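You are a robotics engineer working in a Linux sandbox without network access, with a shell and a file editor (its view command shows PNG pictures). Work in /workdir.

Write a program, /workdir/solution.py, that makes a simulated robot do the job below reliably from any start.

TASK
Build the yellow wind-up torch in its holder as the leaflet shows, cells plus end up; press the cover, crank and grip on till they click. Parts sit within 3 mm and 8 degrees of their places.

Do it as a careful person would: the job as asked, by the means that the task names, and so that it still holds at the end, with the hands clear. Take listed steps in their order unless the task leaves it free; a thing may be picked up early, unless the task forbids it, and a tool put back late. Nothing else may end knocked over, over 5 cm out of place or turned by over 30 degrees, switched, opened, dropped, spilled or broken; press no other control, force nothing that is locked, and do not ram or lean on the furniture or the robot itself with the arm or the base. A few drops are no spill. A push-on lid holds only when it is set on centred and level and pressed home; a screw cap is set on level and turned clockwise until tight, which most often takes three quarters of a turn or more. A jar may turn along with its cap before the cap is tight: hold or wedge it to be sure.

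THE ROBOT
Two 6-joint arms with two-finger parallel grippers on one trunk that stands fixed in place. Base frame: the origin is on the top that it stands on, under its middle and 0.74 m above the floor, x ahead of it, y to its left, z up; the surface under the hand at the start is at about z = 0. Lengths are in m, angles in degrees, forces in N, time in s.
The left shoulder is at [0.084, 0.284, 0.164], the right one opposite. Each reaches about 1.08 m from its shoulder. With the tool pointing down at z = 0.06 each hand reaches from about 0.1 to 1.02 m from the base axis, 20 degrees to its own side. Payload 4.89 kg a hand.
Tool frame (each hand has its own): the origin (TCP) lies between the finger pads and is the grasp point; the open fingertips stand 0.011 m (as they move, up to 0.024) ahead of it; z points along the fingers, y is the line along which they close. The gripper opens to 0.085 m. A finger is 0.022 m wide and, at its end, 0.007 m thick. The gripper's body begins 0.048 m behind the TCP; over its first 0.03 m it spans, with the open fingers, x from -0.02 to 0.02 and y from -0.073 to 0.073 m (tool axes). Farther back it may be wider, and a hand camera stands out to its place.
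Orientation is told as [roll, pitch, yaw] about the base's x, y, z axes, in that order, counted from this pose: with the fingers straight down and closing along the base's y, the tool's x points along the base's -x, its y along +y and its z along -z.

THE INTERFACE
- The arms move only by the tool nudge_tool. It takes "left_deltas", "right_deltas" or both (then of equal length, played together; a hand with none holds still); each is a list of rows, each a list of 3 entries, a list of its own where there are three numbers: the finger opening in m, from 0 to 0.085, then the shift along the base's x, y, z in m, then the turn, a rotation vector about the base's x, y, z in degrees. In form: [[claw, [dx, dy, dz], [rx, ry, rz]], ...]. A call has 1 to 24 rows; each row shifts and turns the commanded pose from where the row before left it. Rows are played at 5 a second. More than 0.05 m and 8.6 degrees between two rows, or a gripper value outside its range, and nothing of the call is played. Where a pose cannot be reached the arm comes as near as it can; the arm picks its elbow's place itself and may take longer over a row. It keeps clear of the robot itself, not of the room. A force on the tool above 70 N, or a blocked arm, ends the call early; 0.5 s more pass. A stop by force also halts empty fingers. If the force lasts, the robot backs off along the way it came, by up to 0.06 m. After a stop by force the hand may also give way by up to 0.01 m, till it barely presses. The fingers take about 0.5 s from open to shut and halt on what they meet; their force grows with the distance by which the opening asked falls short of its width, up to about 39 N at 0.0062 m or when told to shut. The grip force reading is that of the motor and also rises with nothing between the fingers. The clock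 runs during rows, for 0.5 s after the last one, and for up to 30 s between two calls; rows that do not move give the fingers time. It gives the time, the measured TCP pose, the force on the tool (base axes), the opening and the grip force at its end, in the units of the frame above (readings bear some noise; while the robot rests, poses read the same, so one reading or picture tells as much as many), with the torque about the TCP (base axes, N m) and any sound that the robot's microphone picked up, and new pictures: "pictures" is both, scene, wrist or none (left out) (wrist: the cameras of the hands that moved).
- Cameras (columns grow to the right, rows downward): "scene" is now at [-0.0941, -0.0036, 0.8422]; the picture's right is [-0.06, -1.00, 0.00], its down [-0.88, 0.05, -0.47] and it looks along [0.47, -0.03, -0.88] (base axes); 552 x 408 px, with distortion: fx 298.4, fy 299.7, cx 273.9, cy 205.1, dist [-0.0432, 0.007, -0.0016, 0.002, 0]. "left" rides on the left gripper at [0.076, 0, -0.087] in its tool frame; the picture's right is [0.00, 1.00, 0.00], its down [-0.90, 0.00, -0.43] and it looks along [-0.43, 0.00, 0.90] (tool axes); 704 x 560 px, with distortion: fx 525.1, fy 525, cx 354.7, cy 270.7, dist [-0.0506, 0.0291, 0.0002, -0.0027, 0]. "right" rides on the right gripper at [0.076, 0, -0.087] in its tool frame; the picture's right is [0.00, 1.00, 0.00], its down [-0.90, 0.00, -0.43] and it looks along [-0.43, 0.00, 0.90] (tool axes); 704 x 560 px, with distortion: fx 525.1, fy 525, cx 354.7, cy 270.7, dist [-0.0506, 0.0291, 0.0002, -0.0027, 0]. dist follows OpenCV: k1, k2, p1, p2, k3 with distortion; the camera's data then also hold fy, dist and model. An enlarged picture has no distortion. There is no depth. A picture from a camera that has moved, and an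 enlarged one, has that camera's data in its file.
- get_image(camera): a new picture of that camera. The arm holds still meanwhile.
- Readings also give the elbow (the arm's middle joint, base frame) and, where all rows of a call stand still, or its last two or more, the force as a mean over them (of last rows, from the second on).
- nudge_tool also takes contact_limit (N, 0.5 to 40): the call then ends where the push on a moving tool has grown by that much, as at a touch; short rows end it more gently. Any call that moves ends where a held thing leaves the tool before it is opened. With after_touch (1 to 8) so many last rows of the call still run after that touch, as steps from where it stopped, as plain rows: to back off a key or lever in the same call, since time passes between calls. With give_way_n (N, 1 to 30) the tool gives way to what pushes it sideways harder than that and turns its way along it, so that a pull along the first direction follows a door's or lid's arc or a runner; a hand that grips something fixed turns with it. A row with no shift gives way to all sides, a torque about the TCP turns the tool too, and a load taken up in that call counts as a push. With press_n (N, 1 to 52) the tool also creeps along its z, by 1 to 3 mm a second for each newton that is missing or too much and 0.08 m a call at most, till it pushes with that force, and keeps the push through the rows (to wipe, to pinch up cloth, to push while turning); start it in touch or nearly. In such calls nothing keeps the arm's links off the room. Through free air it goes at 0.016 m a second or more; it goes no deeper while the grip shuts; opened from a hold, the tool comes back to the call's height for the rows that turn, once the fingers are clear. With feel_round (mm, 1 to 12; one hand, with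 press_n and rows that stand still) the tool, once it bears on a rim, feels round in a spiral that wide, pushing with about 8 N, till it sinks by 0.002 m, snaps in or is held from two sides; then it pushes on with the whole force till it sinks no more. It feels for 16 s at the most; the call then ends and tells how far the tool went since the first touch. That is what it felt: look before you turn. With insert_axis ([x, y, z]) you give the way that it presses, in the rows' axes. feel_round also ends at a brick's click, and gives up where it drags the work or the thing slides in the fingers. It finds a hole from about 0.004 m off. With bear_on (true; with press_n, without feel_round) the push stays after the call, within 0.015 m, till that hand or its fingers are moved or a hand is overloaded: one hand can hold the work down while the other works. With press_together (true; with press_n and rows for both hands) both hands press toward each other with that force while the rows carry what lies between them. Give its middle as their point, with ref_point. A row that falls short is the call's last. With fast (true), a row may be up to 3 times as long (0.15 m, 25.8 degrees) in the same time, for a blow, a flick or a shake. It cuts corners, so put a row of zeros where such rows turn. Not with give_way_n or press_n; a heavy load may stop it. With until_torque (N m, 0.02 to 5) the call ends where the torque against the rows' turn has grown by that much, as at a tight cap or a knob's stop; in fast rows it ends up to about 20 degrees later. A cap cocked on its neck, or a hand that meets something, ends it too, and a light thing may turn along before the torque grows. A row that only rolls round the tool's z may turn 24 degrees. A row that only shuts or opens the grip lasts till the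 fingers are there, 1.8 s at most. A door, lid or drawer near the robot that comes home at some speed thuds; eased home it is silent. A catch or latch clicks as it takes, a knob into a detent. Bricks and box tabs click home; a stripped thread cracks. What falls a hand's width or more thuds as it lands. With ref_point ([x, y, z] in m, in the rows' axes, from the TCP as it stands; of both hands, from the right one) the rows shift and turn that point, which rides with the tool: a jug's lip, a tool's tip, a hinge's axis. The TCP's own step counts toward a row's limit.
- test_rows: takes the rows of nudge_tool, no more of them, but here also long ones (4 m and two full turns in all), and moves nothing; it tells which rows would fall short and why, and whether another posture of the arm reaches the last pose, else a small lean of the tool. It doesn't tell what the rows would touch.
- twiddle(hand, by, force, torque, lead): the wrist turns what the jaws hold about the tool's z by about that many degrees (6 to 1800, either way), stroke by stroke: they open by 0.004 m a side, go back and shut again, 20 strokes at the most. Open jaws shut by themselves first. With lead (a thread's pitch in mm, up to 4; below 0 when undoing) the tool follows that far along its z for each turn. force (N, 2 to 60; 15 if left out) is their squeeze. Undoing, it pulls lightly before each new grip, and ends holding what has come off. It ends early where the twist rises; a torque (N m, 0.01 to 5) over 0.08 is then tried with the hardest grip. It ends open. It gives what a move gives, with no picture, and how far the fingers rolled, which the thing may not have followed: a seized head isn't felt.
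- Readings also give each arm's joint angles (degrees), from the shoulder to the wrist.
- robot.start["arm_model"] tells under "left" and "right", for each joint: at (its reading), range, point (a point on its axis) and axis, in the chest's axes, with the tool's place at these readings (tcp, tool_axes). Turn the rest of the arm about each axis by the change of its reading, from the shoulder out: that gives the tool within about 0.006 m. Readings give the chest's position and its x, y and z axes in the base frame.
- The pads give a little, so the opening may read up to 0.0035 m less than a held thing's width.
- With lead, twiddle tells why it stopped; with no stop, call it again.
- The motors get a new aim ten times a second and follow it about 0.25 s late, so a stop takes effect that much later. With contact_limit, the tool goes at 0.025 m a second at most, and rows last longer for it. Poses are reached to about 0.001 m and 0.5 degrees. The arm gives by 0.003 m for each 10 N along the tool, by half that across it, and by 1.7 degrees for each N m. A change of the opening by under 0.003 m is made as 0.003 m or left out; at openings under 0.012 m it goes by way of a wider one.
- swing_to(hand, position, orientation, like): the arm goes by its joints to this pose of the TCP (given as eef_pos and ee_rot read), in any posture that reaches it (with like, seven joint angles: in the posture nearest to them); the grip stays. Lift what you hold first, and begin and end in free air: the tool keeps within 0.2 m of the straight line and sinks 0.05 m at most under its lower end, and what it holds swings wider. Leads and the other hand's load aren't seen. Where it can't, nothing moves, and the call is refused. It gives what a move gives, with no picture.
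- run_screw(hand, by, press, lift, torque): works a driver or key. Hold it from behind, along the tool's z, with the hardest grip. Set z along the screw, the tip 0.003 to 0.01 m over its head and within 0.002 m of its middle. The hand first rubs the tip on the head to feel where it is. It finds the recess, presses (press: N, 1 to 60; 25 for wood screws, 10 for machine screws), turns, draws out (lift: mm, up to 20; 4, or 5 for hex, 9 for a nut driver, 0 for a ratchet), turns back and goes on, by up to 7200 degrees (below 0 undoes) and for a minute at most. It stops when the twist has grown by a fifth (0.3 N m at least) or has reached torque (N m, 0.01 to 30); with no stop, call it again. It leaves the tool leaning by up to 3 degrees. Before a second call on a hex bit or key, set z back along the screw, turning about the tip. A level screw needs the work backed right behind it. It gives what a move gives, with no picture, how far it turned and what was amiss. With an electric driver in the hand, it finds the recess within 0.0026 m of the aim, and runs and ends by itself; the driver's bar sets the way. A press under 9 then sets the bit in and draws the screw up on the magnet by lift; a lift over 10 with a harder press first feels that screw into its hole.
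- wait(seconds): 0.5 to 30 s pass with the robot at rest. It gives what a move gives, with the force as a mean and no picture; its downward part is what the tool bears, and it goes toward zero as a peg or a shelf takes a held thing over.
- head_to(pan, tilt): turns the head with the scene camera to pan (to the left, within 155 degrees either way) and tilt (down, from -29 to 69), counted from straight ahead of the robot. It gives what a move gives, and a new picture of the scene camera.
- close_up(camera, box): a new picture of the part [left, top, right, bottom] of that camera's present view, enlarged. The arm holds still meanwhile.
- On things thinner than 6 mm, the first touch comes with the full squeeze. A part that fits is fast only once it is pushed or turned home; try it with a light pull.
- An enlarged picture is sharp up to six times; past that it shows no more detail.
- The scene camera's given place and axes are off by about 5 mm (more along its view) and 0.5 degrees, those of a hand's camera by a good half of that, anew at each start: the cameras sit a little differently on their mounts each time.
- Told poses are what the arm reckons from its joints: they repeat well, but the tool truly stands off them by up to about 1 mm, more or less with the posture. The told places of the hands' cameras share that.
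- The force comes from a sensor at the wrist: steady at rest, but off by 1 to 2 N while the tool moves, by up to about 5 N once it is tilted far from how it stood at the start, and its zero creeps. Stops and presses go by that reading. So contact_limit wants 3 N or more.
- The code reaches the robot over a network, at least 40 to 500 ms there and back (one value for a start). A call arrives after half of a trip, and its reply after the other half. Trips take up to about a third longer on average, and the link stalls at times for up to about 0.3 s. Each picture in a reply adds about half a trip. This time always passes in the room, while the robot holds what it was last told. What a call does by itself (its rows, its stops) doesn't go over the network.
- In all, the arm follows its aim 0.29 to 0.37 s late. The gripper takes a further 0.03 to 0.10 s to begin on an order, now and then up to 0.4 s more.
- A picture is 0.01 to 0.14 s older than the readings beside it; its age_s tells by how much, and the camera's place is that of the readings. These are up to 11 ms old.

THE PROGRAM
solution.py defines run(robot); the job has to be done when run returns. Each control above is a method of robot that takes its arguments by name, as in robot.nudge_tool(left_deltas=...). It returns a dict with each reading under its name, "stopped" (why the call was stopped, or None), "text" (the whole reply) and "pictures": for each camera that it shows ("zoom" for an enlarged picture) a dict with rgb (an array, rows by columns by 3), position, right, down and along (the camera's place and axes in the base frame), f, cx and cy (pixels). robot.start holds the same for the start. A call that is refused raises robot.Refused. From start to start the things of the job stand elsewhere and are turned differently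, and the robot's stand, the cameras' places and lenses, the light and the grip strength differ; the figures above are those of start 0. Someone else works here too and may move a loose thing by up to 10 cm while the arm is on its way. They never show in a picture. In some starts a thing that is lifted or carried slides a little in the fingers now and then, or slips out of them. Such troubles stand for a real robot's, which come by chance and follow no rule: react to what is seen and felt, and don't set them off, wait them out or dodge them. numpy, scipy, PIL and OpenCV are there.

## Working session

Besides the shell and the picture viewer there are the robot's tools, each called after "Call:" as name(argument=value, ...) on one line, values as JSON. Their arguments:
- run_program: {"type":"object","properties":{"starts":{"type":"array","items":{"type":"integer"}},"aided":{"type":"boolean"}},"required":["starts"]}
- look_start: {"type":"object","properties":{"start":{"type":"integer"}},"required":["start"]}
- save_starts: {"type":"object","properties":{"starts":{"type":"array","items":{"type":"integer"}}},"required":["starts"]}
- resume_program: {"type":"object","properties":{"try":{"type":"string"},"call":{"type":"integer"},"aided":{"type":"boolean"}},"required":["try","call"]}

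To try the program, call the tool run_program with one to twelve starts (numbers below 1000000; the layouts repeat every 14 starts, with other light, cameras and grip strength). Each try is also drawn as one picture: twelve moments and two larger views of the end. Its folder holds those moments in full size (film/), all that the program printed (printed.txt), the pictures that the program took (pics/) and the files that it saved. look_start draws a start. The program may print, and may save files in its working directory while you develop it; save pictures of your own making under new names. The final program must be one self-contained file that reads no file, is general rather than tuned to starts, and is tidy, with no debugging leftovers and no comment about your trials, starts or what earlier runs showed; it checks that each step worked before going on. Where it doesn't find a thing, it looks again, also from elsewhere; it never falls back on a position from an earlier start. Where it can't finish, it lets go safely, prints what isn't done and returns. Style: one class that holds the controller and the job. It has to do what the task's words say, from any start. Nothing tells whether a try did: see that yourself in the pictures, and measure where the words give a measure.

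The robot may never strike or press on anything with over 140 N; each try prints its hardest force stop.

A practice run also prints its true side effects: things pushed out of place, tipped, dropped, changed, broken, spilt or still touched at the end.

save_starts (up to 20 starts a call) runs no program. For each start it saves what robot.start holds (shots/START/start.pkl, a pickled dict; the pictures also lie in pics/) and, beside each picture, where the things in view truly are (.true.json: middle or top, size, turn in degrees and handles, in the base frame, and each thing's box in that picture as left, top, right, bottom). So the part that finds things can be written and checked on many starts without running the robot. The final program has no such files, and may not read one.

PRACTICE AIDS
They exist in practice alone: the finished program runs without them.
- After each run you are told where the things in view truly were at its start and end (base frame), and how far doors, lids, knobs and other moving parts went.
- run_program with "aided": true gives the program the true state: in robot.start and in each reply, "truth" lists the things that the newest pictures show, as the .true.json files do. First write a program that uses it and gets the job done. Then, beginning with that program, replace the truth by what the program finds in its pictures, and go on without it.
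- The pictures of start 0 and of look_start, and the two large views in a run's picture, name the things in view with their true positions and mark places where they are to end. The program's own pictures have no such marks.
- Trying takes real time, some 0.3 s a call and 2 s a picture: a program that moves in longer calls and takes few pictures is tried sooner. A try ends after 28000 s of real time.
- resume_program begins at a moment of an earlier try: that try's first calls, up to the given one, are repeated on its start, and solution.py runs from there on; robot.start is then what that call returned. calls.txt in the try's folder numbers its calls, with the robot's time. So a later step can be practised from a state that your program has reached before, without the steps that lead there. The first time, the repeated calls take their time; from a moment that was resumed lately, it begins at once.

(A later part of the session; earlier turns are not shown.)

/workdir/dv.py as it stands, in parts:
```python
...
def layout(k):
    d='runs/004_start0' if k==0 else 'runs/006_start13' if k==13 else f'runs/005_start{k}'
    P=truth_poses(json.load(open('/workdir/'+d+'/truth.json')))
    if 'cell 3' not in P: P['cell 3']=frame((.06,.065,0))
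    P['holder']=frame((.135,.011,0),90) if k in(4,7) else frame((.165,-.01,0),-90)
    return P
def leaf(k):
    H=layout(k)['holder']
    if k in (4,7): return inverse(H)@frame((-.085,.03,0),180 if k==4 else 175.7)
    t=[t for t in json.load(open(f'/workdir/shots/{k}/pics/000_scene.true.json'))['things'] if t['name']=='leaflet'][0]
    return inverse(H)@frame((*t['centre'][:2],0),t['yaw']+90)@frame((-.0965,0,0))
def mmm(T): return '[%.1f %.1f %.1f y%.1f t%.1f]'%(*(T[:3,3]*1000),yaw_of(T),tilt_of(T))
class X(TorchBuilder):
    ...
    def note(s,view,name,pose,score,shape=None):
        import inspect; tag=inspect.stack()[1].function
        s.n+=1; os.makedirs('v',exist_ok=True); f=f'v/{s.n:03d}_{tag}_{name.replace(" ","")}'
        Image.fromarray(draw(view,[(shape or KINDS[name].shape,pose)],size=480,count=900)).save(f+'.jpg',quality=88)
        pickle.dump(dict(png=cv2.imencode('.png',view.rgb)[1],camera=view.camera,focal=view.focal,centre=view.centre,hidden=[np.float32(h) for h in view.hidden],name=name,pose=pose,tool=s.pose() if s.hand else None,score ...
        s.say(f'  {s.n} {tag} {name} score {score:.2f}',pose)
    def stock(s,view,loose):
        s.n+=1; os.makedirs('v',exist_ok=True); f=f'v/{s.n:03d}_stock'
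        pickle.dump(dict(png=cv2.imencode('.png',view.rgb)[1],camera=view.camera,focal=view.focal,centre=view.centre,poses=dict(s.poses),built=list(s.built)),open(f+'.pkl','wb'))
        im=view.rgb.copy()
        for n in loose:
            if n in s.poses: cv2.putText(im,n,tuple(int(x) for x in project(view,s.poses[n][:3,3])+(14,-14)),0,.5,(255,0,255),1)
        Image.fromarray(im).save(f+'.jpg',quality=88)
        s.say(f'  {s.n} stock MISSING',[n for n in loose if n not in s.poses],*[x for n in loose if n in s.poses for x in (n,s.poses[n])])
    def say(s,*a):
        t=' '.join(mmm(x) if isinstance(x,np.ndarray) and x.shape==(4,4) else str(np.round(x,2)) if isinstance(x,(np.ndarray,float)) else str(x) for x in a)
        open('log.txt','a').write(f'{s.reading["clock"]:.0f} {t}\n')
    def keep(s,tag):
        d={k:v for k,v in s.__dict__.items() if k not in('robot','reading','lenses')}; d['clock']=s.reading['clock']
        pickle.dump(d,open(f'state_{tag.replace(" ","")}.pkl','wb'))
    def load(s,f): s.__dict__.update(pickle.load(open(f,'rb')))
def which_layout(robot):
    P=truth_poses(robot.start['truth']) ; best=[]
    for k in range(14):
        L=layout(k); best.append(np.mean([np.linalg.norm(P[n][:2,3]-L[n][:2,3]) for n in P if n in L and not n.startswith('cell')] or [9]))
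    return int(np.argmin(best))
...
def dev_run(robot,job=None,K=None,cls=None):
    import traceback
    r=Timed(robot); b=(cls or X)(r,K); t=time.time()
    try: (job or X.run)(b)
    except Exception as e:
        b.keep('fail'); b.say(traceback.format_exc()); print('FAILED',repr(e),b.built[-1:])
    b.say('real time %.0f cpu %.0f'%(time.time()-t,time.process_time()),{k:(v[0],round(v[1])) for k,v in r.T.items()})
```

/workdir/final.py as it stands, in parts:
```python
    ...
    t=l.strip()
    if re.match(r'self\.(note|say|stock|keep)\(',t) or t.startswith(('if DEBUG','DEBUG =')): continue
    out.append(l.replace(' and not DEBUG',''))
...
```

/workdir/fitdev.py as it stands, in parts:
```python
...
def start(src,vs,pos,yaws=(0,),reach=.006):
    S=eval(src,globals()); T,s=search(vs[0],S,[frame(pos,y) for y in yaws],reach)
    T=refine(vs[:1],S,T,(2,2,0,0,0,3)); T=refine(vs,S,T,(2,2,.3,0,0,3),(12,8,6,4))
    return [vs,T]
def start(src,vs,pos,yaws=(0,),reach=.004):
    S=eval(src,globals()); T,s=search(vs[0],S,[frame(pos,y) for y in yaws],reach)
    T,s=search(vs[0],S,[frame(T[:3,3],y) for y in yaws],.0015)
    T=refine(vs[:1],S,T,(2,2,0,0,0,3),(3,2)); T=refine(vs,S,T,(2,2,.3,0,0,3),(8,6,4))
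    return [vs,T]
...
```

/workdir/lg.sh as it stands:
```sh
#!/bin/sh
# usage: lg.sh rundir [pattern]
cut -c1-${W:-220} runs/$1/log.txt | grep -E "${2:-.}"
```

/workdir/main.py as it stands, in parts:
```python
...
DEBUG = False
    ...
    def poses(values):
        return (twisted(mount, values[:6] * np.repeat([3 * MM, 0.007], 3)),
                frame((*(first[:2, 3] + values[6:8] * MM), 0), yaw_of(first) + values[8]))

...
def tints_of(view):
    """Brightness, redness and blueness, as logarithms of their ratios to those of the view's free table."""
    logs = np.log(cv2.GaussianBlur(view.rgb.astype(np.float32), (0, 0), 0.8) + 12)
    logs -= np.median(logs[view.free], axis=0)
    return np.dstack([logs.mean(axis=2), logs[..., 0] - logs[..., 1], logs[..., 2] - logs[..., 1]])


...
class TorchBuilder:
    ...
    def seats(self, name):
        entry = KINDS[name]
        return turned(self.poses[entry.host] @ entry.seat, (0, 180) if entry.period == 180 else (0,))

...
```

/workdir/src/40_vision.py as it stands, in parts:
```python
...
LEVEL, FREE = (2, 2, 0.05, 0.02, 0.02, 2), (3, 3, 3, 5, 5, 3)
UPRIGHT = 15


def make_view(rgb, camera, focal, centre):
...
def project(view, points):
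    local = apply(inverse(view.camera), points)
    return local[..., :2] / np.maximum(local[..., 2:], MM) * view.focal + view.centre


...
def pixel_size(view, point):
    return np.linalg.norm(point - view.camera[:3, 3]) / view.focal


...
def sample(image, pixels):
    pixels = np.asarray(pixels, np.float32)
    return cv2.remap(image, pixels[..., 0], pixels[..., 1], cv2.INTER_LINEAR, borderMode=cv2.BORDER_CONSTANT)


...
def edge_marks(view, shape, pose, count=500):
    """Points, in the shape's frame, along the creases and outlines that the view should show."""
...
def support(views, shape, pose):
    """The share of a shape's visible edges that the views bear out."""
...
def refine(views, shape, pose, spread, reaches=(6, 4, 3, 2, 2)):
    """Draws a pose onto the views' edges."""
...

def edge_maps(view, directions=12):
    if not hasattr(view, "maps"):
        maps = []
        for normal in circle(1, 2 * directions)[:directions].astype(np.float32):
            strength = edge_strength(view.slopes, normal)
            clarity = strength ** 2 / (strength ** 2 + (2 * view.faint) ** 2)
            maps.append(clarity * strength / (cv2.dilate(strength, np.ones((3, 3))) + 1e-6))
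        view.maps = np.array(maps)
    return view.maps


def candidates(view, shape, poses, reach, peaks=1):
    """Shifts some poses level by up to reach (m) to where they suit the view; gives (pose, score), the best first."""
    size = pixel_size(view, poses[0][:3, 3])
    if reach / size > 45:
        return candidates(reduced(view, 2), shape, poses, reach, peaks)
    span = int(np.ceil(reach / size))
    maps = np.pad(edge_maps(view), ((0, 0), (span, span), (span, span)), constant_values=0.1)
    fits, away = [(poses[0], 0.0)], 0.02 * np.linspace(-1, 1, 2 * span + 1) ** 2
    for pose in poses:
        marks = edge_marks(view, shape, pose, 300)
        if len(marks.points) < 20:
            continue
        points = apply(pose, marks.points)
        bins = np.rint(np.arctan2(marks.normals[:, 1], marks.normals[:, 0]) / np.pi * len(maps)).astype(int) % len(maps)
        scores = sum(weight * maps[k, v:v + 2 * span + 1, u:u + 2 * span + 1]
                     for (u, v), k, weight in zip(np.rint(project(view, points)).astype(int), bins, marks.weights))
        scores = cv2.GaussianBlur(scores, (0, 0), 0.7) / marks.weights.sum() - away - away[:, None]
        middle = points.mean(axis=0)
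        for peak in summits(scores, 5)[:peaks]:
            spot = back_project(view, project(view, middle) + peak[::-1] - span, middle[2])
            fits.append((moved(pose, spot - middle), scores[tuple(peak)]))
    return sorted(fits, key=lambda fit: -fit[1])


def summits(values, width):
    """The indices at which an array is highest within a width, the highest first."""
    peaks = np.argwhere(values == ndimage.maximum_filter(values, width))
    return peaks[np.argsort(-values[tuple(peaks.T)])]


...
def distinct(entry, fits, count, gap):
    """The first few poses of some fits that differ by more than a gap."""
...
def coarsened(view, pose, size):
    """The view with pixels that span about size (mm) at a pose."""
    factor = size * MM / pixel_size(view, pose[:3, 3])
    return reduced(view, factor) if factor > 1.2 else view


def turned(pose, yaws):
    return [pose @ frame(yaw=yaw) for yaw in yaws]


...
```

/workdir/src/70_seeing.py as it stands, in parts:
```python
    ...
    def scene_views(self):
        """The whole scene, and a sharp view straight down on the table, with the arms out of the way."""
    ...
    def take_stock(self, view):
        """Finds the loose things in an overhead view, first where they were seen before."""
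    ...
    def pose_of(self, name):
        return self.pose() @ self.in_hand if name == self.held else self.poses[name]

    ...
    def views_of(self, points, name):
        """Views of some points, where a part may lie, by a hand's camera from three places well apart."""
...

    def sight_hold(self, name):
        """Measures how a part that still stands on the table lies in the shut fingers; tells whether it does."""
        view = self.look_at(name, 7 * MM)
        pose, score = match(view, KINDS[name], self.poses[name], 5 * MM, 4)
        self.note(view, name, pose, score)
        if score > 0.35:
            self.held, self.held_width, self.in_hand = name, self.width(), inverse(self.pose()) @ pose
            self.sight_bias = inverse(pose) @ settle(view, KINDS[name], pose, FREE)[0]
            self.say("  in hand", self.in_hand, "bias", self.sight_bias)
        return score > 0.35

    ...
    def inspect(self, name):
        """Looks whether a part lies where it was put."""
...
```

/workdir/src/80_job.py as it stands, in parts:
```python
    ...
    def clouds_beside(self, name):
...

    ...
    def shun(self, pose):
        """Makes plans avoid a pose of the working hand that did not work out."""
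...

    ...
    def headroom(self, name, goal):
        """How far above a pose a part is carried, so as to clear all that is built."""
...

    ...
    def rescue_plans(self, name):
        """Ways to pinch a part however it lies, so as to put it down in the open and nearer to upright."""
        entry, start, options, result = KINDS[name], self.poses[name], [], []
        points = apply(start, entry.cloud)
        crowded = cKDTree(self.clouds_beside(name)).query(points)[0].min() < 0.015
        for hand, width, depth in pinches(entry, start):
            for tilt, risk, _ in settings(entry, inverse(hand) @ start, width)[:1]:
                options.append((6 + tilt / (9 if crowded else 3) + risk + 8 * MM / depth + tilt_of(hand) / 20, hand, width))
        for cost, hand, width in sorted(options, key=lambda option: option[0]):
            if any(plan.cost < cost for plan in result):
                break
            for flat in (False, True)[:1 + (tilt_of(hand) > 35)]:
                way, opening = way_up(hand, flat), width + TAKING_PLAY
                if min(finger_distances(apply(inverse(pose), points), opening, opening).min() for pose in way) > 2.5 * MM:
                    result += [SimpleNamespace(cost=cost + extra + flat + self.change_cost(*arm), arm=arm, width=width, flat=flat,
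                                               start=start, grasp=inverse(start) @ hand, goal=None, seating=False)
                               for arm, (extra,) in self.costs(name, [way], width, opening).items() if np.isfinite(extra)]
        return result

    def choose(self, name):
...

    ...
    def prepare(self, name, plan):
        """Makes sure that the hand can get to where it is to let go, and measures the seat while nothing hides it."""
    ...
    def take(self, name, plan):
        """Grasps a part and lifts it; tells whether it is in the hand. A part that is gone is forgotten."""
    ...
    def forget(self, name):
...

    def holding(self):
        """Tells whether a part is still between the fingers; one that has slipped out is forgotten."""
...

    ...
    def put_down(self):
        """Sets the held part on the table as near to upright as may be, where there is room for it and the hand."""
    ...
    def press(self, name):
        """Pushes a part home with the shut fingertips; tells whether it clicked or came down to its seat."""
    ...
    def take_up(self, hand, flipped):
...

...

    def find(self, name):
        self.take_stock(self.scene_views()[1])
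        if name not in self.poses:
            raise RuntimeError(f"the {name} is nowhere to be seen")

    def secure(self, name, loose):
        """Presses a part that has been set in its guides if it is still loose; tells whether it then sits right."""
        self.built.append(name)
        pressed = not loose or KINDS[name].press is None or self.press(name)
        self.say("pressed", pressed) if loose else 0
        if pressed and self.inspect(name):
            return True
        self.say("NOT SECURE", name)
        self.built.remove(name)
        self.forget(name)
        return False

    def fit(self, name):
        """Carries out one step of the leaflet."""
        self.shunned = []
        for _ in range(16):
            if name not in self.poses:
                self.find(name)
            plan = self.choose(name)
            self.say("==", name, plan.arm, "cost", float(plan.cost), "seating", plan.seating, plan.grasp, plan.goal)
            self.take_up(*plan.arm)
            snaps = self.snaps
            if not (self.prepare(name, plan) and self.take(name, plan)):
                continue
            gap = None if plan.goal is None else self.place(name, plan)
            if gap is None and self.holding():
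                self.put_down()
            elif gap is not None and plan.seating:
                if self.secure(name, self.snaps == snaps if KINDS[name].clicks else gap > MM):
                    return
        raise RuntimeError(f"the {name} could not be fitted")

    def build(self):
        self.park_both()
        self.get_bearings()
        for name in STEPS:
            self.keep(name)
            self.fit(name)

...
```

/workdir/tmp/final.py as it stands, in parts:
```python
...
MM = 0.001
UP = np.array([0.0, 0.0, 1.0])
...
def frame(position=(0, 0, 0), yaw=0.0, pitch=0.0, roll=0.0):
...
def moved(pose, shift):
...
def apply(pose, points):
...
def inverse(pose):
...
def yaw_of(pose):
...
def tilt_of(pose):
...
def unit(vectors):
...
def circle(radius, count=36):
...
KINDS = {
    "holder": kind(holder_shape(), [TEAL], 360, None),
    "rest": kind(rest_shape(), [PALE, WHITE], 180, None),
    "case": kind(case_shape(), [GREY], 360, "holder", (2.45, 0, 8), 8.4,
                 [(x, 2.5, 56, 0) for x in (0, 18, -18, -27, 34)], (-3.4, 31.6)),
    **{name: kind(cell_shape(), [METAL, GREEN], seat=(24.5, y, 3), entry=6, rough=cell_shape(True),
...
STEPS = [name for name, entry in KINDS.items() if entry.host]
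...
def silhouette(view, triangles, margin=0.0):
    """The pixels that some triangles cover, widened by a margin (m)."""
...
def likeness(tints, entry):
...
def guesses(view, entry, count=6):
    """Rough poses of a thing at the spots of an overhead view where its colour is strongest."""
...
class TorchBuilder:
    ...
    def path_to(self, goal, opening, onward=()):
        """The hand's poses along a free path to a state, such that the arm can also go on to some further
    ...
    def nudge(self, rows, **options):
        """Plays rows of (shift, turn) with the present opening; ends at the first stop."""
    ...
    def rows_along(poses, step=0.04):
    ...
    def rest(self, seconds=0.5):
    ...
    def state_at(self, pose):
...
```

```bash
cd /workdir && cat > tmp/t6.py <<'E'
import sys; sys.path.insert(0,'/workdir')
from dv import *
def mk(k,upto):
    b=X(SimpleNamespace(start=pickle.load(open(f'shots/{k}/start.pkl','rb')))); b.poses=layout(k); b.leaflet=leaf(k); b.reading=dict(b.reading)
    for name in STEPS:
        if name==upto: break
        b.poses[name]=b.seats(name)[0]; b.built.append(name)
    return b
def d(p): return f"{p.arm[0][0]}{'B' if p.arm[1] else ''} c{p.cost:.1f} w{p.width*1000:.0f} g{mmm(p.grasp)} flat={p.flat} "+('' if p.seating else '>'+(mmm(p.goal) if p.goal is not None else 'RESCUE'))
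if __name__=='__main__':
  for a in sys.argv[1:]:
    k,name=a.split(':'); b=mk(int(k),name); print(a,mmm(b.poses[name]))
    for f in (b.upright_plans,b.rescue_plans):
        t=time.time(); o=sorted(f(name),key=lambda p:p.cost); print(' ',f.__name__,len(o),round(time.time()-t,1))
        for p in o[:4]: print('   ',d(p))
E
export OMP_NUM_THREADS=1; python tmp/t6.py 4:case 7:case > tmp/o1.txt 2>&1 & python tmp/t6.py 0:crank 11:crank > tmp/o2.txt 2>&1; wait; cat tmp/o1.txt tmp/o2.txt; grep -h "== case" runs/020_start18/log.txt runs/020_start21/log.txt runs/020_start35/log.txt; grep -h "== crank" runs/020_start*/log.txt
```

```text
4:case [31.0 -145.0 0.0 y110.0 t0.0]
  upright_plans 96 5.1
    rB c29.8 w56 g[0.1 -0.0 23.6 y180.0 t10.0] flat=False >[310.0 -120.0 0.0 y90.0 t0.0]
    rB c29.9 w56 g[0.1 -0.0 23.6 y180.0 t10.0] flat=False >[310.0 -140.0 0.0 y90.0 t0.0]
    rB c30.0 w56 g[0.1 -0.0 23.6 y180.0 t10.0] flat=False >[290.0 -140.0 0.0 y90.0 t0.0]
    rB c30.1 w56 g[0.1 -0.0 23.6 y180.0 t10.0] flat=False >[270.0 -140.0 0.0 y90.0 t0.0]
  rescue_plans 38 2.0
    rB c12.7 w56 g[-58.9 0.0 23.6 y180.0 t0.0] flat=False >RESCUE
    rB c13.2 w56 g[-58.9 0.0 23.6 y-0.0 t0.0] flat=False >RESCUE
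    r c13.5 w56 g[-19.6 0.0 23.6 y-0.0 t0.0] flat=False >RESCUE
    rB c13.5 w56 g[-58.9 0.0 26.6 y180.0 t0.0] flat=False >RESCUE
7:case [28.0 -251.0 0.0 y78.0 t0.0]
  upright_plans 122 5.2
    rB c24.1 w56 g[34.0 0.0 22.0 y180.0 t0.0] flat=False 
    r c32.4 w56 g[0.1 -0.0 24.5 y180.0 t20.0] flat=False >[290.0 240.0 0.0 y-90.0 t0.0]
    r c32.5 w56 g[0.1 -0.0 24.5 y180.0 t20.0] flat=False >[290.0 260.0 0.0 y-90.0 t0.0]
    r c32.7 w56 g[0.1 -0.0 24.5 y180.0 t20.0] flat=False >[290.0 280.0 0.0 y-90.0 t0.0]
  rescue_plans 66 2.1
    rB c13.1 w56 g[39.2 -0.0 23.6 y180.0 t0.0] flat=False >RESCUE
    rB c13.6 w56 g[58.9 0.0 23.6 y180.0 t0.0] flat=False >RESCUE
    rB c13.9 w56 g[39.2 -0.0 26.6 y180.0 t0.0] flat=False >RESCUE
    rB c14.3 w56 g[39.2 -0.0 21.1 y180.0 t0.0] flat=False >RESCUE
0:crank [61.5 -312.4 0.0 y-15.0 t0.0]
  upright_plans 0 6.4
  rescue_plans 4 3.0
    r c23.3 w44 g[14.0 13.2 20.7 y90.0 t64.0] flat=True >RESCUE
    r c24.7 w44 g[14.0 11.1 23.1 y90.0 t53.0] flat=True >RESCUE
    lB c24.8 w44 g[14.0 13.2 20.7 y90.0 t64.0] flat=True >RESCUE
    lB c26.2 w44 g[14.0 11.1 23.1 y90.0 t53.0] flat=True >RESCUE
11:crank [79.6 -311.9 0.0 y-17.0 t0.0]
  upright_plans 0 6.0
  rescue_plans 19 2.9
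    l c19.0 w44 g[14.0 8.8 25.0 y-90.0 t14.0] flat=False >RESCUE
    l c19.3 w44 g[14.0 4.9 25.0 y-90.0 t14.0] flat=False >RESCUE
    l c22.0 w44 g[14.0 6.5 25.6 y-90.0 t28.0] flat=False >RESCUE
    l c22.5 w44 g[14.0 7.3 24.8 y-90.0 t42.0] flat=True >RESCUE
81 == case ('right', False) cost 27.47 seating False [-18.0 0.0 22.0 y0.0 t0.0] [310.0 -120.0 0.0 y90.0 t0.0]
150 == case ('left', False) cost 11.55 seating True [18.1 -0.0 24.5 y180.0 t20.0] [135.4 12.8 8.0 y90.0 t0.0]
59 == case ('right', False) cost 17.49 seating True [33.9 0.0 23.6 y0.0 t10.0] [134.8 12.7 8.0 y90.0 t0.0]
66 == case ('right', True) cost 23.83 seating True [34.0 0.0 22.0 y180.0 t0.0] [134.9 11.8 8.0 y90.0 t0.0]
562 == crank ('left', False) cost 15.94 seating True [30.0 10.9 33.3 y-90.0 t42.0] [169.2 -9.0 47.0 y-90.0 t0.0]
612 == crank ('left', False) cost 14.15 seating True [30.0 10.9 33.3 y90.0 t42.0] [169.1 -9.5 47.0 y-89.8 t0.0]
612 == crank ('left', False) cost 21.97 seating True [30.0 10.9 33.3 y-90.0 t42.0] [169.1 -9.5 47.0 y-89.8 t0.0]
612 == crank ('left', False) cost 22.19 seating True [30.0 10.9 33.3 y90.0 t42.0] [169.1 -9.5 47.0 y-89.8 t0.0]
612 == crank ('left', False) cost 30.01 seating True [30.0 10.9 33.3 y-90.0 t42.0] [169.1 -9.5 47.0 y-89.8 t0.0]
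612 == crank ('left', False) cost 30.23 seating True [30.0 10.9 33.3 y90.0 t42.0] [169.1 -9.5 47.0 y-89.8 t0.0]
612 == crank ('left', False) cost 38.05 seating True [30.0 10.9 33.3 y-90.0 t42.0] [169.1 -9.5 47.0 y-89.8 t0.0]
612 == crank ('left', False) cost 38.26 seating True [30.0 10.9 33.3 y90.0 t42.0] [169.1 -9.5 47.0 y-89.8 t0.0]
612 == crank ('left', False) cost 46.08 seating True [30.0 10.9 33.3 y-90.0 t42.0] [169.1 -9.5 47.0 y-89.8 t0.0]
612 == crank ('left', False) cost 46.3 seating True [30.0 10.9 33.3 y90.0 t42.0] [169.1 -9.5 47.0 y-89.8 t0.0]
612 == crank ('left', False) cost 54.12 seating True [30.0 10.9 33.3 y-90.0 t42.0] [169.1 -9.5 47.0 y-89.8 t0.0]
612 == crank ('left', False) cost 54.34 seating True [30.0 10.9 33.3 y90.0 t42.0] [169.1 -9.5 47.0 y-89.8 t0.0]
612 == crank ('left', False) cost 62.15 seating True [30.0 10.9 33.3 y-90.0 t42.0] [169.1 -9.5 47.0 y-89.8 t0.0]
612 == crank ('left', False) cost 62.37 seating True [30.0 10.9 33.3 y90.0 t42.0] [169.1 -9.5 47.0 y-89.8 t0.0]
612 == crank ('left', False) cost 70.19 seating True [30.0 10.9 33.3 y-90.0 t42.0] [169.1 -9.5 47.0 y-89.8 t0.0]
612 == crank ('left', False) cost 70.41 seating True [30.0 10.9 33.3 y90.0 t42.0] [169.1 -9.5 47.0 y-89.8 t0.0]
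634 == crank ('left', False) cost 3.0 seating True [0.0 0.0 26.6 y0.0 t0.0] [168.4 -8.9 47.0 y-90.0 t0.0]
784 == crank ('right', True) cost 2.69 seating True [0.0 0.0 26.6 y0.0 t0.0] [168.5 -9.8 47.0 y-90.2 t0.0]
776 == crank ('left', False) cost 8.72 seating True [30.6 1.6 34.4 y-110.0 t20.0] [168.9 -9.1 47.0 y-89.6 t0.0]
700 == crank ('left', False) cost 6.17 seating True [30.0 0.0 32.1 y-50.0 t0.0] [168.8 -9.1 47.0 y-89.9 t0.0]
791 == crank ('left', False) cost 2.17 seating True [0.0 0.0 26.6 y180.0 t0.0] [172.7 -8.0 47.0 y-89.6 t0.0]
906 == crank ('right', False) cost 2.81 seating True [0.0 0.0 26.6 y180.0 t0.0] [172.7 -7.8 47.0 y-89.8 t0.0]
1024 == crank ('right', False) cost 2.07 seating True [0.0 0.0 26.6 y0.0 t0.0] [172.7 -7.8 47.0 y-89.7 t0.0]
732 == crank ('left', False) cost 13.91 seating True [31.0 5.9 34.4 y-100.0 t30.0] [169.5 -9.1 47.0 y-90.4 t0.0]
759 == crank ('left', False) cost 12.24 seating True [31.9 10.8 33.3 y80.0 t42.0] [169.5 -9.1 47.0 y-90.4 t0.0]
759 == crank ('left', False) cost 13.93 seating True [28.1 10.8 33.3 y-80.0 t42.0] [169.5 -9.1 47.0 y-90.4 t0.0]
759 == crank ('left', False) cost 14.1 seating True [35.5 9.5 33.3 y60.0 t42.0] [169.5 -9.1 47.0 y-90.4 t0.0]
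759 == crank ('left', False) cost 14.73 seating True [28.1 10.8 33.3 y100.0 t42.0] [169.5 -9.1 47.0 y-90.4 t0.0]
759 == crank ('right', False) cost 15.05 seating True [33.7 10.3 33.3 y70.0 t42.0] [169.5 -9.1 47.0 y-90.4 t0.0]
810 == crank ('right', False) cost 14.35 seating True [33.7 10.3 33.3 y-110.0 t42.0] [169.5 -9.1 47.0 y-90.4 t0.0]
810 == crank ('left', False) cost 17.09 seating True [33.7 10.3 33.3 y-110.0 t42.0] [169.5 -9.1 47.0 y-90.4 t0.0]
839 == crank ('left', False) cost 17.55 seating True [30.0 10.9 33.3 y-90.0 t42.0] [169.5 -9.1 47.0 y-90.4 t0.0]
839 == crank ('left', False) cost 17.87 seating True [35.5 9.5 33.3 y-120.0 t42.0] [169.5 -9.1 47.0 y-90.4 t0.0]
839 == crank ('left', False) cost 18.15 seating True [33.7 10.3 33.3 y70.0 t42.0] [169.5 -9.1 47.0 y-90.4 t0.0]
839 == crank ('left', False) cost 19.22 seating True [30.0 10.9 33.3 y90.0 t42.0] [169.5 -9.1 47.0 y-90.4 t0.0]
839 == crank ('left', False) cost 19.81 seating True [30.0 6.0 34.4 y-90.0 t30.0] [169.5 -9.1 47.0 y-90.4 t0.0]
839 == crank ('left', False) cost 22.25 seating True [32.1 5.6 34.4 y-110.0 t30.0] [169.5 -9.1 47.0 y-90.4 t0.0]
839 == crank ('right', False) cost 22.89 seating True [35.5 9.5 33.3 y-120.0 t42.0] [169.5 -9.1 47.0 y-90.4 t0.0]
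904 == crank ('right', False) cost 21.12 seating True [33.7 10.3 33.3 y70.0 t42.0] [169.5 -9.1 47.0 y-90.4 t0.0]
```

```bash
cd /workdir && python - <<'E'
import re
def sub(f,a,b,n=1):
    s=open(f).read(); assert s.count(a)>=1,(f,a); open(f,'w').write(s.replace(a,b,n))
sub('src/40_vision.py','''        bins = np.rint(np.arctan2(marks.normals[:, 1], marks.normals[:, 0]) / np.pi * len(maps)).astype(int) % len(maps)
        scores = sum(weight * maps[k, v:v + 2 * span + 1, u:u + 2 * span + 1]
                     for (u, v), k, weight in zip(np.rint(project(view, points)).astype(int), bins, marks.weights))
''','''        scores = sum(weight * maps[k, v:v + 2 * span + 1, u:u + 2 * span + 1]
                     for k, v, u, weight in zip(*map_cells(project(view, points), marks.normals), marks.weights))
''')
sub('src/40_vision.py','''def edge_maps(view, directions=12):
    if not hasattr(view, "maps"):
        maps = []
        for normal in circle(1, 2 * directions)[:directions].astype(np.float32):
''','''def map_cells(pixels, normals):
    """The direction, row and column under which the edge maps hold some edges."""
    directions = np.rint(np.arctan2(normals[:, 1], normals[:, 0]) / np.pi * DIRECTIONS).astype(int) % DIRECTIONS
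    return (directions, *np.rint(pixels).astype(int).T[::-1])


def edge_maps(view):
    if not hasattr(view, "maps"):
        maps = []
        for normal in circle(1, 2 * DIRECTIONS)[:DIRECTIONS].astype(np.float32):
''')
sub('src/40_vision.py','UPRIGHT = 15\n','UPRIGHT = 15\nDIRECTIONS = 12\n')
open('src/47_hunt.py','w').write('''# Finding a part in any attitude, from several views by a hand's camera.

def middle_of(entry):
    return (entry.low + entry.high) / 2


def size_of(entry):
    return np.linalg.norm(entry.high - entry.low)


def lattice(*axes):
    return np.stack(np.meshgrid(*axes, indexing="ij"), axis=-1)


def mark_table(view):
    """Gives a view its tints, beside those of the table that shows between the known things."""
    view.free = ~silhouette(view, np.concatenate(view.hidden))
    view.free |= view.free.mean() < 0.02
    view.tints = tints_of(view)


def strange_edges(view, known):
    """The edge maps without the edges of some known things."""
    explained = np.zeros_like(edge_maps(view))
    for name, pose in known.items():
        marks = edge_marks(view, KINDS[name].rough, pose, 4000)
        explained[map_cells(project(view, apply(pose, marks.points)), marks.normals)] = 1
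    return edge_maps(view) * (1 - ndimage.maximum_filter(explained, (3, 5, 5), mode="wrap"))


def likely_places(views, entry, spot, known, loose):
    """The places round a spot at which all views show a part's colours along edges that nothing known explains."""
    steps, size = np.arange(-0.12, 0.121, 0.003), size_of(entry)
    places = lattice(spot[0] + steps, spot[1] + steps, np.arange(0.004, 0.056, 0.003))
    total = weight = 0
    for view in views:
        view = coarsened(view, frame(spot), 0.55)
        mark_table(view)
        clear = ~silhouette(view, view.hidden[0], 0.006) & (view.rgb.max(axis=2) > 0)
        cue = cv2.dilate(strange_edges(view, known).max(axis=0), np.ones((3, 3))) ** 3 * likeness(view.tints, entry) * clear
        for name in loose:
            cue *= ~silhouette(view, apply(known[name], KINDS[name].rough.triangles), 3 * MM)
        pixels = project(view, places).reshape(-1, places.shape[2], 2)
        cue, clear = (sample(cv2.GaussianBlur(np.float32(image), (0, 0), size / 5 / pixel_size(view, spot)), pixels)
                      for image in (cue, clear))
        total, weight = total + clear * np.log(cue / (clear + 0.01) + 0.004), weight + clear
    cues = np.exp((total - 3) / (weight + 0.6)).reshape(places.shape[:3])
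    peaks = [tuple(peak) for peak in summits(cues, int(size / 0.003) | 1)]
    if DEBUG: DEBUG.append([(places[peak], cues[peak]) for peak in peaks[:6]])
    return [places[peak] for peak in peaks[:4] if cues[peak] > 0.02]


def attitudes(entry, step=15):
    for tilt in range(0, 181, step):
        for yaw in np.linspace(0, 360, max(1, round(360 / step * np.sin(np.radians(tilt)))), endpoint=False):
            yield from turned(frame(yaw=yaw, pitch=tilt), range(0, entry.period or 1, step))


def rough_fits(views, entry, place, span=14):
    """Every attitude of a part, shifted from a place to where it best suits all views; (pose, score), the best first."""
    grain, shape = size_of(entry) / 30, entry.rough
    poses = [frame(place) @ attitude @ frame(-middle_of(entry)) for attitude in attitudes(entry, 15 if entry.period else 10)]
    shifts = lattice(*[grain * np.arange(-10, 11)] * 3).reshape(-1, 3)
    shifts = shifts[np.linalg.norm(shifts, axis=1) < 10.5 * grain]
    totals = np.zeros((len(poses), len(shifts)), np.float32)
    for view in views:
        view = coarsened(view, frame(place), grain / MM)
        view.hidden, outlooks = [], {}
        maps = np.pad(ndimage.gaussian_filter(edge_maps(view), 0.7, mode="wrap"), ((0, 0), (span, span), (span, span)))
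        windows = np.lib.stride_tricks.sliding_window_view(maps, (2 * span + 1,) * 2, axis=(1, 2))
        columns, rows = np.rint(project(view, place + shifts) - project(view, place)).astype(int).clip(-span, span).T + span
        for total, pose in zip(totals, poses):
            side = tuple(np.rint(4 * unit(view.camera[:3, 3] - place) @ pose[:3, :3]))
            if side not in outlooks:
                outlooks[side] = edge_marks(view, shape, pose, 200)
            marks = outlooks[side]
            pixels = project(view, apply(pose, marks.points)).clip(0, np.array(view.rgb.shape[1::-1]) - 1)
            normals = np.diff(project(view, apply(pose, shape.edges[marks.index, :2])), axis=1)[:, 0, ::-1] * (1, -1)
            scores = np.tensordot(marks.weights, windows[map_cells(pixels, normals)], 1)
            total += scores[rows, columns] / (marks.weights.sum() + 10)
    return sorted(((moved(pose, shifts[total.argmax()]), total.max()) for pose, total in zip(poses, totals)),
                  key=lambda fit: -fit[1])


def can_lie(entry, pose, others):
    """Tells whether a part would rest on something there, without being sunk into the table or into other things."""
    points = apply(pose, entry.cloud)
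    gaps, lowest = others.query(points, distance_upper_bound=0.01)[0], points[:, 2].min()
    return lowest > -3 * MM and min(lowest, gaps.min()) < 4 * MM and (gaps < 1.2 * MM).mean() < 0.5


def make_out(views, entry, place, others):
    """The pose of a part that lies in any attitude near a place, and how well it fits."""
    size, fits = size_of(entry), rough_fits(views, entry, place)
    for count, grain in ((60, size / 50), (16, min(size / 90, MM)), (5, 0.22 * MM)):
        level = [coarsened(view, frame(place), max(grain / MM, 0.22)) for view in views]
        shape = entry.shape if count == 5 else entry.rough
        poses, fits = distinct(entry, fits, count, 4 * grain), []
        for pose in poses:
            if count == 5 and entry.teeth:
                pose = max(turned(pose, np.arange(6) * 60 / entry.teeth), key=lambda phase: support(level, shape, phase))
            pose = refine(level, shape, pose, np.repeat([5 * grain / MM, 8], 3), (4, 3, 2))
            fits.append((pose, support(level, shape, pose) * (1 if can_lie(entry, pose, others) else 0.5)))
        fits.sort(key=lambda fit: -fit[1])
        if DEBUG: DEBUG.append(fits[:5])
    return fits[0]


def tidied(entry, pose):
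    """A part that is as good as upright is taken to be so, and a round one to have its y level."""
    if tilt_of(pose) < 2.5:
        return frame(pose[:3, 3], yaw_of(pose) * bool(entry.period))
    return pose if entry.period else frame(pose[:3, 3], np.degrees(np.arctan2(pose[1, 2], pose[0, 2])), tilt_of(pose))


''')
sub('src/70_seeing.py','''    def sight_hold(self, name):''','''    def hunt(self, name, spot):
        """Looks for a part round a spot with a hand's camera; tells whether it was found."""
        entry, others = KINDS[name], cKDTree(self.clouds_beside(name))
        views = self.views_of(spot + lattice((-0.2, 0.2), (-0.2, 0.2), (0,)).reshape(-1, 3), name)
        loose = [other for other in self.poses if other not in ["holder", *self.built]]
        self.keep_views("wide", name, views, spot)
        for place in likely_places(views, entry, spot, self.poses, loose) if len(views) > 1 else ():
            views = self.views_of(place + 0.7 * size_of(entry) * np.vstack([np.eye(3), -np.eye(3)]), name)
            self.keep_views("close", name, views, place)
            if len(views) > 1:
                pose, score = make_out(views, entry, place, others)
                self.note(views[0], name, pose, score)
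                if score > 0.42:
                    self.poses[name] = tidied(entry, pose)
                    return True
        return False

    def sight_hold(self, name):''')
sub('final.py',"(note|say|stock|keep)","(note|say|stock|keep|keep_views)")
s=open('src/80_job.py').read()
a=s.index('    def find(self, name):'); b=s.index('    def build(self):')
s=s[:a]+'''    def find(self, name):
        """Looks for a part where it was last seen, then from above, then by hand all over the table."""
        if name in self.last_seen and self.hunt(name, apply(self.last_seen[name], middle_of(KINDS[name])) * (1, 1, 0)):
            return
        view = self.scene_views()[1]
        self.take_stock(view)
        spots = [pose[:3, 3] for pose in guesses(view, KINDS[name], 2)] if name not in self.poses else [self.poses.pop(name)[:3, 3]]
        spots += sorted(lattice((0.04, 0.19, 0.34), np.linspace(-0.36, 0.36, 6), (0,)).reshape(-1, 3), key=np.linalg.norm)
        if not any(self.hunt(name, spot) for spot in spots):
            raise RuntimeError(f"the {name} is nowhere to be seen")

    def guided(self, name):
        """The seat in whose guides a part stands, if any, and how far above that seat it is."""
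        entry = KINDS[name]
        for seat in self.seats(name):
            offset = inverse(seat) @ self.poses[name]
            if (np.linalg.norm(offset[:2, 3]) < 2 * MM and tilt_of(offset) < 6 and offset[2, 3] < entry.entry + 2 * MM
                    and (abs(yaw_of(offset)) < 5 or not entry.period)):
                return seat, offset[2, 3]
        return None, None

    def secure(self, name, gap, snaps):
        """Presses a part that is in its guides if it is not yet home; tells whether it then sits right."""
        entry = KINDS[name]
        self.built.append(name)
        home = self.snaps > snaps if entry.clicks else gap < MM
        home = home or entry.press is None or self.press(name)
        self.say("home", home)
        if home and (entry.clicks and self.snaps > snaps or self.inspect(name)):
            return True
        self.say("NOT SECURE", name)
        self.built.remove(name)
        self.forget(name)
        return False

    def fit(self, name):
        """Carries out one step of the leaflet."""
        self.shunned, snaps, pressed = [], self.snaps, False
        for _ in range(16):
            if name not in self.poses:
                self.find(name)
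                seat, gap = self.guided(name)
                self.say("found", name, self.poses[name], "guided", gap)
                if seat is not None and gap < MM and (self.snaps > snaps or not KINDS[name].clicks):
                    self.built.append(name)
                    return
                if seat is not None and not pressed:
                    self.poses[name], pressed = seat, True
                    if self.secure(name, gap, snaps):
                        return
                    continue
            plan = self.choose(name)
            self.say("==", name, plan.arm, "cost", float(plan.cost), "seating", plan.seating, plan.grasp, plan.goal)
            self.take_up(*plan.arm)
            if not (self.prepare(name, plan) and self.take(name, plan)):
                continue
            gap, pressed = None if plan.goal is None else self.place(name, plan), False
            if gap is None and self.holding():
                if plan.goal is not None:
                    self.shun(plan.release)
                self.put_down()
            elif gap is not None and plan.seating and self.secure(name, gap, snaps):
                return
        raise RuntimeError(f"the {name} could not be fitted")

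'''+s[b:]
s=s.replace('''                options.append((6 + tilt / (9 if crowded else 3) + risk + 8 * MM / depth + tilt_of(hand) / 20, hand, width))''','''                lever = np.linalg.norm(apply(inverse(hand), points.mean(axis=0))[0]) / 0.01
                options.append((16 + tilt / (9 if crowded else 3) + risk + lever + 8 * MM / depth + tilt_of(hand) / 20, hand, width))''')
s=s.replace("np.linalg.norm(apply(inverse(hand), points.mean(axis=0))[0])","abs(apply(inverse(hand), points.mean(axis=0))[0])")
open('src/80_job.py','w').write(s)
s=open('dv.py').read()
s=s.replace("    def stock(s,view,loose):","""    def keep_views(s,tag,name,views,spot):
        s.n+=1; os.makedirs('v',exist_ok=True); f=f'v/{s.n:03d}_{tag}_{name.replace(" ","")}'
        pickle.dump(dict(views=[dict(png=cv2.imencode('.png',v.rgb)[1],camera=v.camera,focal=v.focal,centre=v.centre,hidden=[np.float32(h) for h in v.hidden]) for v in views],name=name,spot=spot,poses=dict(s.poses),built=list(s.built),truth=getattr(s,'last_truth',None)),open(f+'.set','wb'))
        s.say(f'  {s.n} {tag} views {len(views)} {name}',spot*1000)
    def stock(s,view,loose):""")
s+='''
class Dropper(X):
    """lets parts fall on purpose, to practise finding them again"""
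    which=None; dropped=(); seed=0
    def place(s,name,plan):
        if plan.seating and name not in s.dropped and (s.which is None or name in s.which):
            s.dropped=(*s.dropped,name); rng=np.random.default_rng([s.seed,STEPS.index(name)])
            path=s.path_to(s.state_at(moved(plan.release,s.headroom(name,plan.goal)*UP)),s.opening[s.hand],[plan.release])
            if path is not None:
                rows=s.rows_along([s.pose(),*path],0.02); k=int(len(rows)*rng.uniform(.35,.95))
                s.keep('drop'+name)
                if k>10: s.nudge(rows[:k-10]); rows=rows[k-10:]; k=10
                w=min(.085,s.held_width+.012)
                rows=[[0. if i<k-1 else w,[float(v) for v in a],[float(v) for v in b]] for i,(a,b) in enumerate(rows[:k+2])]
                s.reading=s.robot.nudge_tool(**{s.hand+'_deltas':rows}); s.rest(1); s.say('DROPPED',name,s.pose_of(name)); s.forget(name); s.held=None; s.opening[s.hand]=w
                s.keep('lost'+name)
                return None
        return super().place(name,plan)
'''
open('dv.py','w').write(s)
E
sh devsol.sh; python -c "import dv"; grep -n "LOST\|left the tool" runs/020_start34/log.txt runs/020_start40/log.txt runs/017_start27/log.txt; ls runs/020_start34/ runs/020_start40; tail -30 runs/020_start34/calls.txt | cut -c1-150
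```

```text
runs/020_start34/log.txt:86:242 heard None stopped stopped in row 10 (right hand): the held thing left the tool; the commanded pose is now the measured one
runs/020_start34/log.txt:88:242 LOST dynamo 0.0 [177.6 63.1 51.7 y71.6 t0.1]
runs/020_start40/log.txt:252:663 heard None stopped stopped in row 9 (left hand): the held thing left the tool; the commanded pose is now the measured one
runs/020_start40/log.txt:254:663 LOST cover 0.0 [194.5 -126.2 61.0 y-90.6 t0.2]
runs/017_start27/log.txt:100:283 heard None stopped stopped in row 9 (right hand): the held thing left the tool; the commanded pose is now the measured one
runs/017_start27/log.txt:101:283 LOST white gear 0.0
runs/020_start34/:
calls.txt
film
film.png
log.txt
pics
printed.txt
solution.py
state_case.pkl
state_cell1.pkl
state_cell2.pkl
state_cell3.pkl
state_dynamo.pkl
state_fail.pkl
v

runs/020_start40:
calls.txt
film
film.png
log.txt
pics
printed.txt
solution.py
state_bluegear.pkl
state_board.pkl
state_button.pkl
state_case.pkl
state_cell1.pkl
state_cell2.pkl
state_cell3.pkl
state_cover.pkl
state_dynamo.pkl
state_fail.pkl
state_lens.pkl
state_redgear.pkl
state_reflector.pkl
state_whitegear.pkl
v
167 226.4 s nudge_tool
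168 227.5 s wait
169 227.5 s close_up
170 228.0 s test_rows
171 229.1 s nudge_tool
172 231.6 s nudge_tool
173 233.3 s nudge_tool
174 234.4 s nudge_tool
175 235.6 s nudge_tool
176 237.1 s nudge_tool
177 237.1 s close_up
178 239.3 s nudge_tool
179 239.3 s test_rows
180 241.8 s nudge_tool
181 241.9 s test_rows
182 244.6 s nudge_tool
183 246.4 s swing_to
184 248.3 s swing_to
185 250.2 s swing_to
186 251.3 s head_to
187 251.4 s close_up
188 251.4 s close_up
189 251.6 s close_up
190 251.7 s close_up
191 251.7 s close_up
192 251.8 s close_up
193 251.9 s close_up
194 252.0 s close_up
195 252.1 s close_up
196 252.2 s close_up
```

```bash
cd /workdir && cat > solution.py <<'F'
import sys; sys.path.insert(0,'/workdir')
from dv import *
def job(s):
    s.load('/workdir/runs/020_start34/state_fail.pkl'); s.hand='right'; s.n=100; s.opening['right']=0
    s.fit('dynamo'); print(s.built)
def run(robot): dev_run(robot,job,K=6)
F
python -c "
import sys; sys.path.insert(0,'/workdir')
from dv import *
d=pickle.load(open('runs/020_start34/state_fail.pkl','rb')); print(d.keys(),d['last_seen'],d['poses'].keys())"
```

```text
dict_keys(['opening', 'hand', 'leaflet', 'scene_error', 'random', 'mounts', 'calibrated', 'poses', 'last_seen', 'built', 'held', 'held_width', 'in_hand', 'sight_bias', 'snaps', 'shunned', 'n', 'clock']) {'dynamo': array([[ 0.315, -0.949, -0.001,  0.178],
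       [ 0.949,  0.315, -0.002,  0.063],
       [ 0.002,  0.   ,  1.   ,  0.052],
       [ 0.   ,  0.   ,  0.   ,  1.   ]])} dict_keys(['holder', 'case', 'cell 1', 'cell 2', 'cell 3', 'cover', 'board', 'lens', 'rest', 'red gear', 'blue gear', 'white gear', 'crank', 'reflector', 'grip', 'button'])
```

Call:
resume_program(try="020_start34", call=180, aided=true)

```text
start 34: the program ran to its end; ended at 323 s after 55 calls; force stops 0; side effects: none; picture: runs/026_start34/film.png
truly, at the start (base frame, m): bottom case middle [0.273, 0.268, 0.016], turned -99.0 degrees; short cell middle [0.261, 0.027, 0.009], turned -92.0 degrees; short cell middle [0.175, 0.144, 0.009], turned -36.0 degrees; short cell middle [0.302, 0.136, 0.009], turned -19.0 degrees; dynamo middle [0.254, 0.139, 0.01], turned -56.0 degrees; white gear middle [0.023, 0.111, 0.006], turned -52.0 degrees; blue gear middle [0.098, 0.135, 0.006], turned -101.0 degrees; switch board middle [-0.014, -0.147, 0.018], turned -91.0 degrees; triple reflector middle [0.193, -0.217, 0.013], turned -104.0 degrees; flat lens middle [-0.014, -0.187, 0.018], turned -91.0 degrees; top cover middle [0.276, -0.2, 0.014], turned -94.0 degrees; crank grip middle [0.214, -0.305, 0.008], turned -84.0 degrees; leaflet middle [0.464, -0.052, 0.133], turned -98.0 degrees; gear carton middle [0.53, 0.44, 0.065], turned -87.0 degrees; dynamo carton middle [0.54, -0.41, 0.05], turned -94.0 degrees
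truly, at the end (base frame, m): bottom case middle [0.165, -0.013, 0.024], turned -90.0 degrees; short cell middle [0.149, -0.038, 0.02], turned -103.0 degrees; short cell middle [0.165, -0.037, 0.02], turned 74.0 degrees; short cell middle [0.181, -0.037, 0.02], turned 31.0 degrees; dynamo middle [0.157, 0.041, 0.021], turned 87.0 degrees; white gear middle [0.023, 0.111, 0.006], turned -52.0 degrees; blue gear middle [0.098, 0.135, 0.006], turned -101.0 degrees; red gear middle [0.087, 0.275, 0.013], turned -73.0 degrees; switch board middle [-0.014, -0.147, 0.018], turned -91.0 degrees; triple reflector middle [0.193, -0.217, 0.013], turned -104.0 degrees; flat lens middle [-0.014, -0.187, 0.018], turned -91.0 degrees; top cover middle [0.276, -0.2, 0.014], turned -94.0 degrees; crank arm middle [0.022, -0.288, 0.008], turned -20.0 degrees; crank grip middle [0.214, -0.305, 0.008], turned -84.0 degrees; slotted rest middle [-0.014, -0.167, 0.005], turned -91.0 degrees; leaflet middle [0.464, -0.052, 0.133], turned -98.0 degrees
truly, parts that move: sample box inner wall turns from 90 (shut) to 0 (open) degrees: 0 at the start, 0 to 0 on the way, 0 at the end
['case', 'cell 1', 'cell 2', 'cell 3', 'dynamo']
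```

```bash
cd /workdir && ./lg.sh 026_start34 | head -60
```

```text
255   101 wide views 3 dynamo [177.64  63.08   0.  ]
272   102 close views 3 dynamo [198.64  87.08  19.  ]
272   103 hunt dynamo score 0.62 [199.4 84.3 8.0 y4.8 t0.5]
272 found dynamo [199.4 84.3 8.0 y0.0 t0.0] guided None
272 == dynamo ('right', False) cost 0.89 seating True [0.0 0.0 36.0 y50.0 t0.0] [157.4 41.9 11.0 y-90.4 t0.0]
286   104 sight_host case score 0.64 [164.5 -12.8 8.0 y-90.4 t0.0]
286   host alone [0.0 -0.0 0.0 y-0.0 t0.0] 0.63
291   105 take dynamo score 0.60 [199.4 84.3 8.0 y5.1 t0.0]
302 width 6.7 [ 0.4 -0.3  0.1]
302   106 sight_hold dynamo score 0.64 [199.1 84.9 8.0 y4.8 t0.0]
302   in hand [0.4 -0.0 -36.1 y-45.4 t0.4] bias [0.2 0.2 -0.4 y0.5 t0.1]
310   107 check_hold dynamo score 0.64 [156.5 42.1 50.0 y95.2 t0.4]
310   slide 0.02 [-0.13  0.09 -0.23] [-0.05  0.06  0.53]
310   room [32.25 46.88] [3.82]
315   near [-0.0 0.2 8.1 y-175.3 t0.2]
318 heard None stopped stopped in row 11 (right hand): the force on the tool changed by as much as was asked; the commanded pose now lies on the row's line, as far along as the tool got
318   low [0.1 -0.0 0.1 y-175.3 t0.2] [ 0.3 -0.5  0.8]
318   108 check_hold dynamo score 0.65 [156.7 41.8 10.6 y95.1 t0.5]
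318   slide 0.04 [-0.02  0.01  0.  ] [-0.17  0.11  0.38]
318   offset [0.1 -0.0 0.1 y-175.3 t0.2] [ 0.3 -0.5  0.8]
322 home True
323   109 inspect dynamo score 0.61 [156.9 41.5 11.0 y-95.8 t0.0]
323   inspect [0.3 -0.0 -0.0 y-5.3 t0.0]
323 real time 70 cpu 18 {'test_rows': (10, 7), 'nudge_tool': (23, 30), 'wait': (10, 6), 'close_up': (12, 9)}
```

```bash
cd /workdir && cat > tmp/drop_sol.py <<'F'
import sys; sys.path.insert(0,'/workdir')
from dv import *
def job(s):
    k=which_layout(s.robot); s.seed=k+100*BATCH; s.which=[n for j,n in enumerate(STEPS) if (j+k+BATCH)%3==0]; s.say('layout',k,s.which)
    s.run()
BATCH=0
def run(robot): dev_run(robot,job,cls=Dropper)
F
cp tmp/drop_sol.py solution.py
```

```text
(no output)
```

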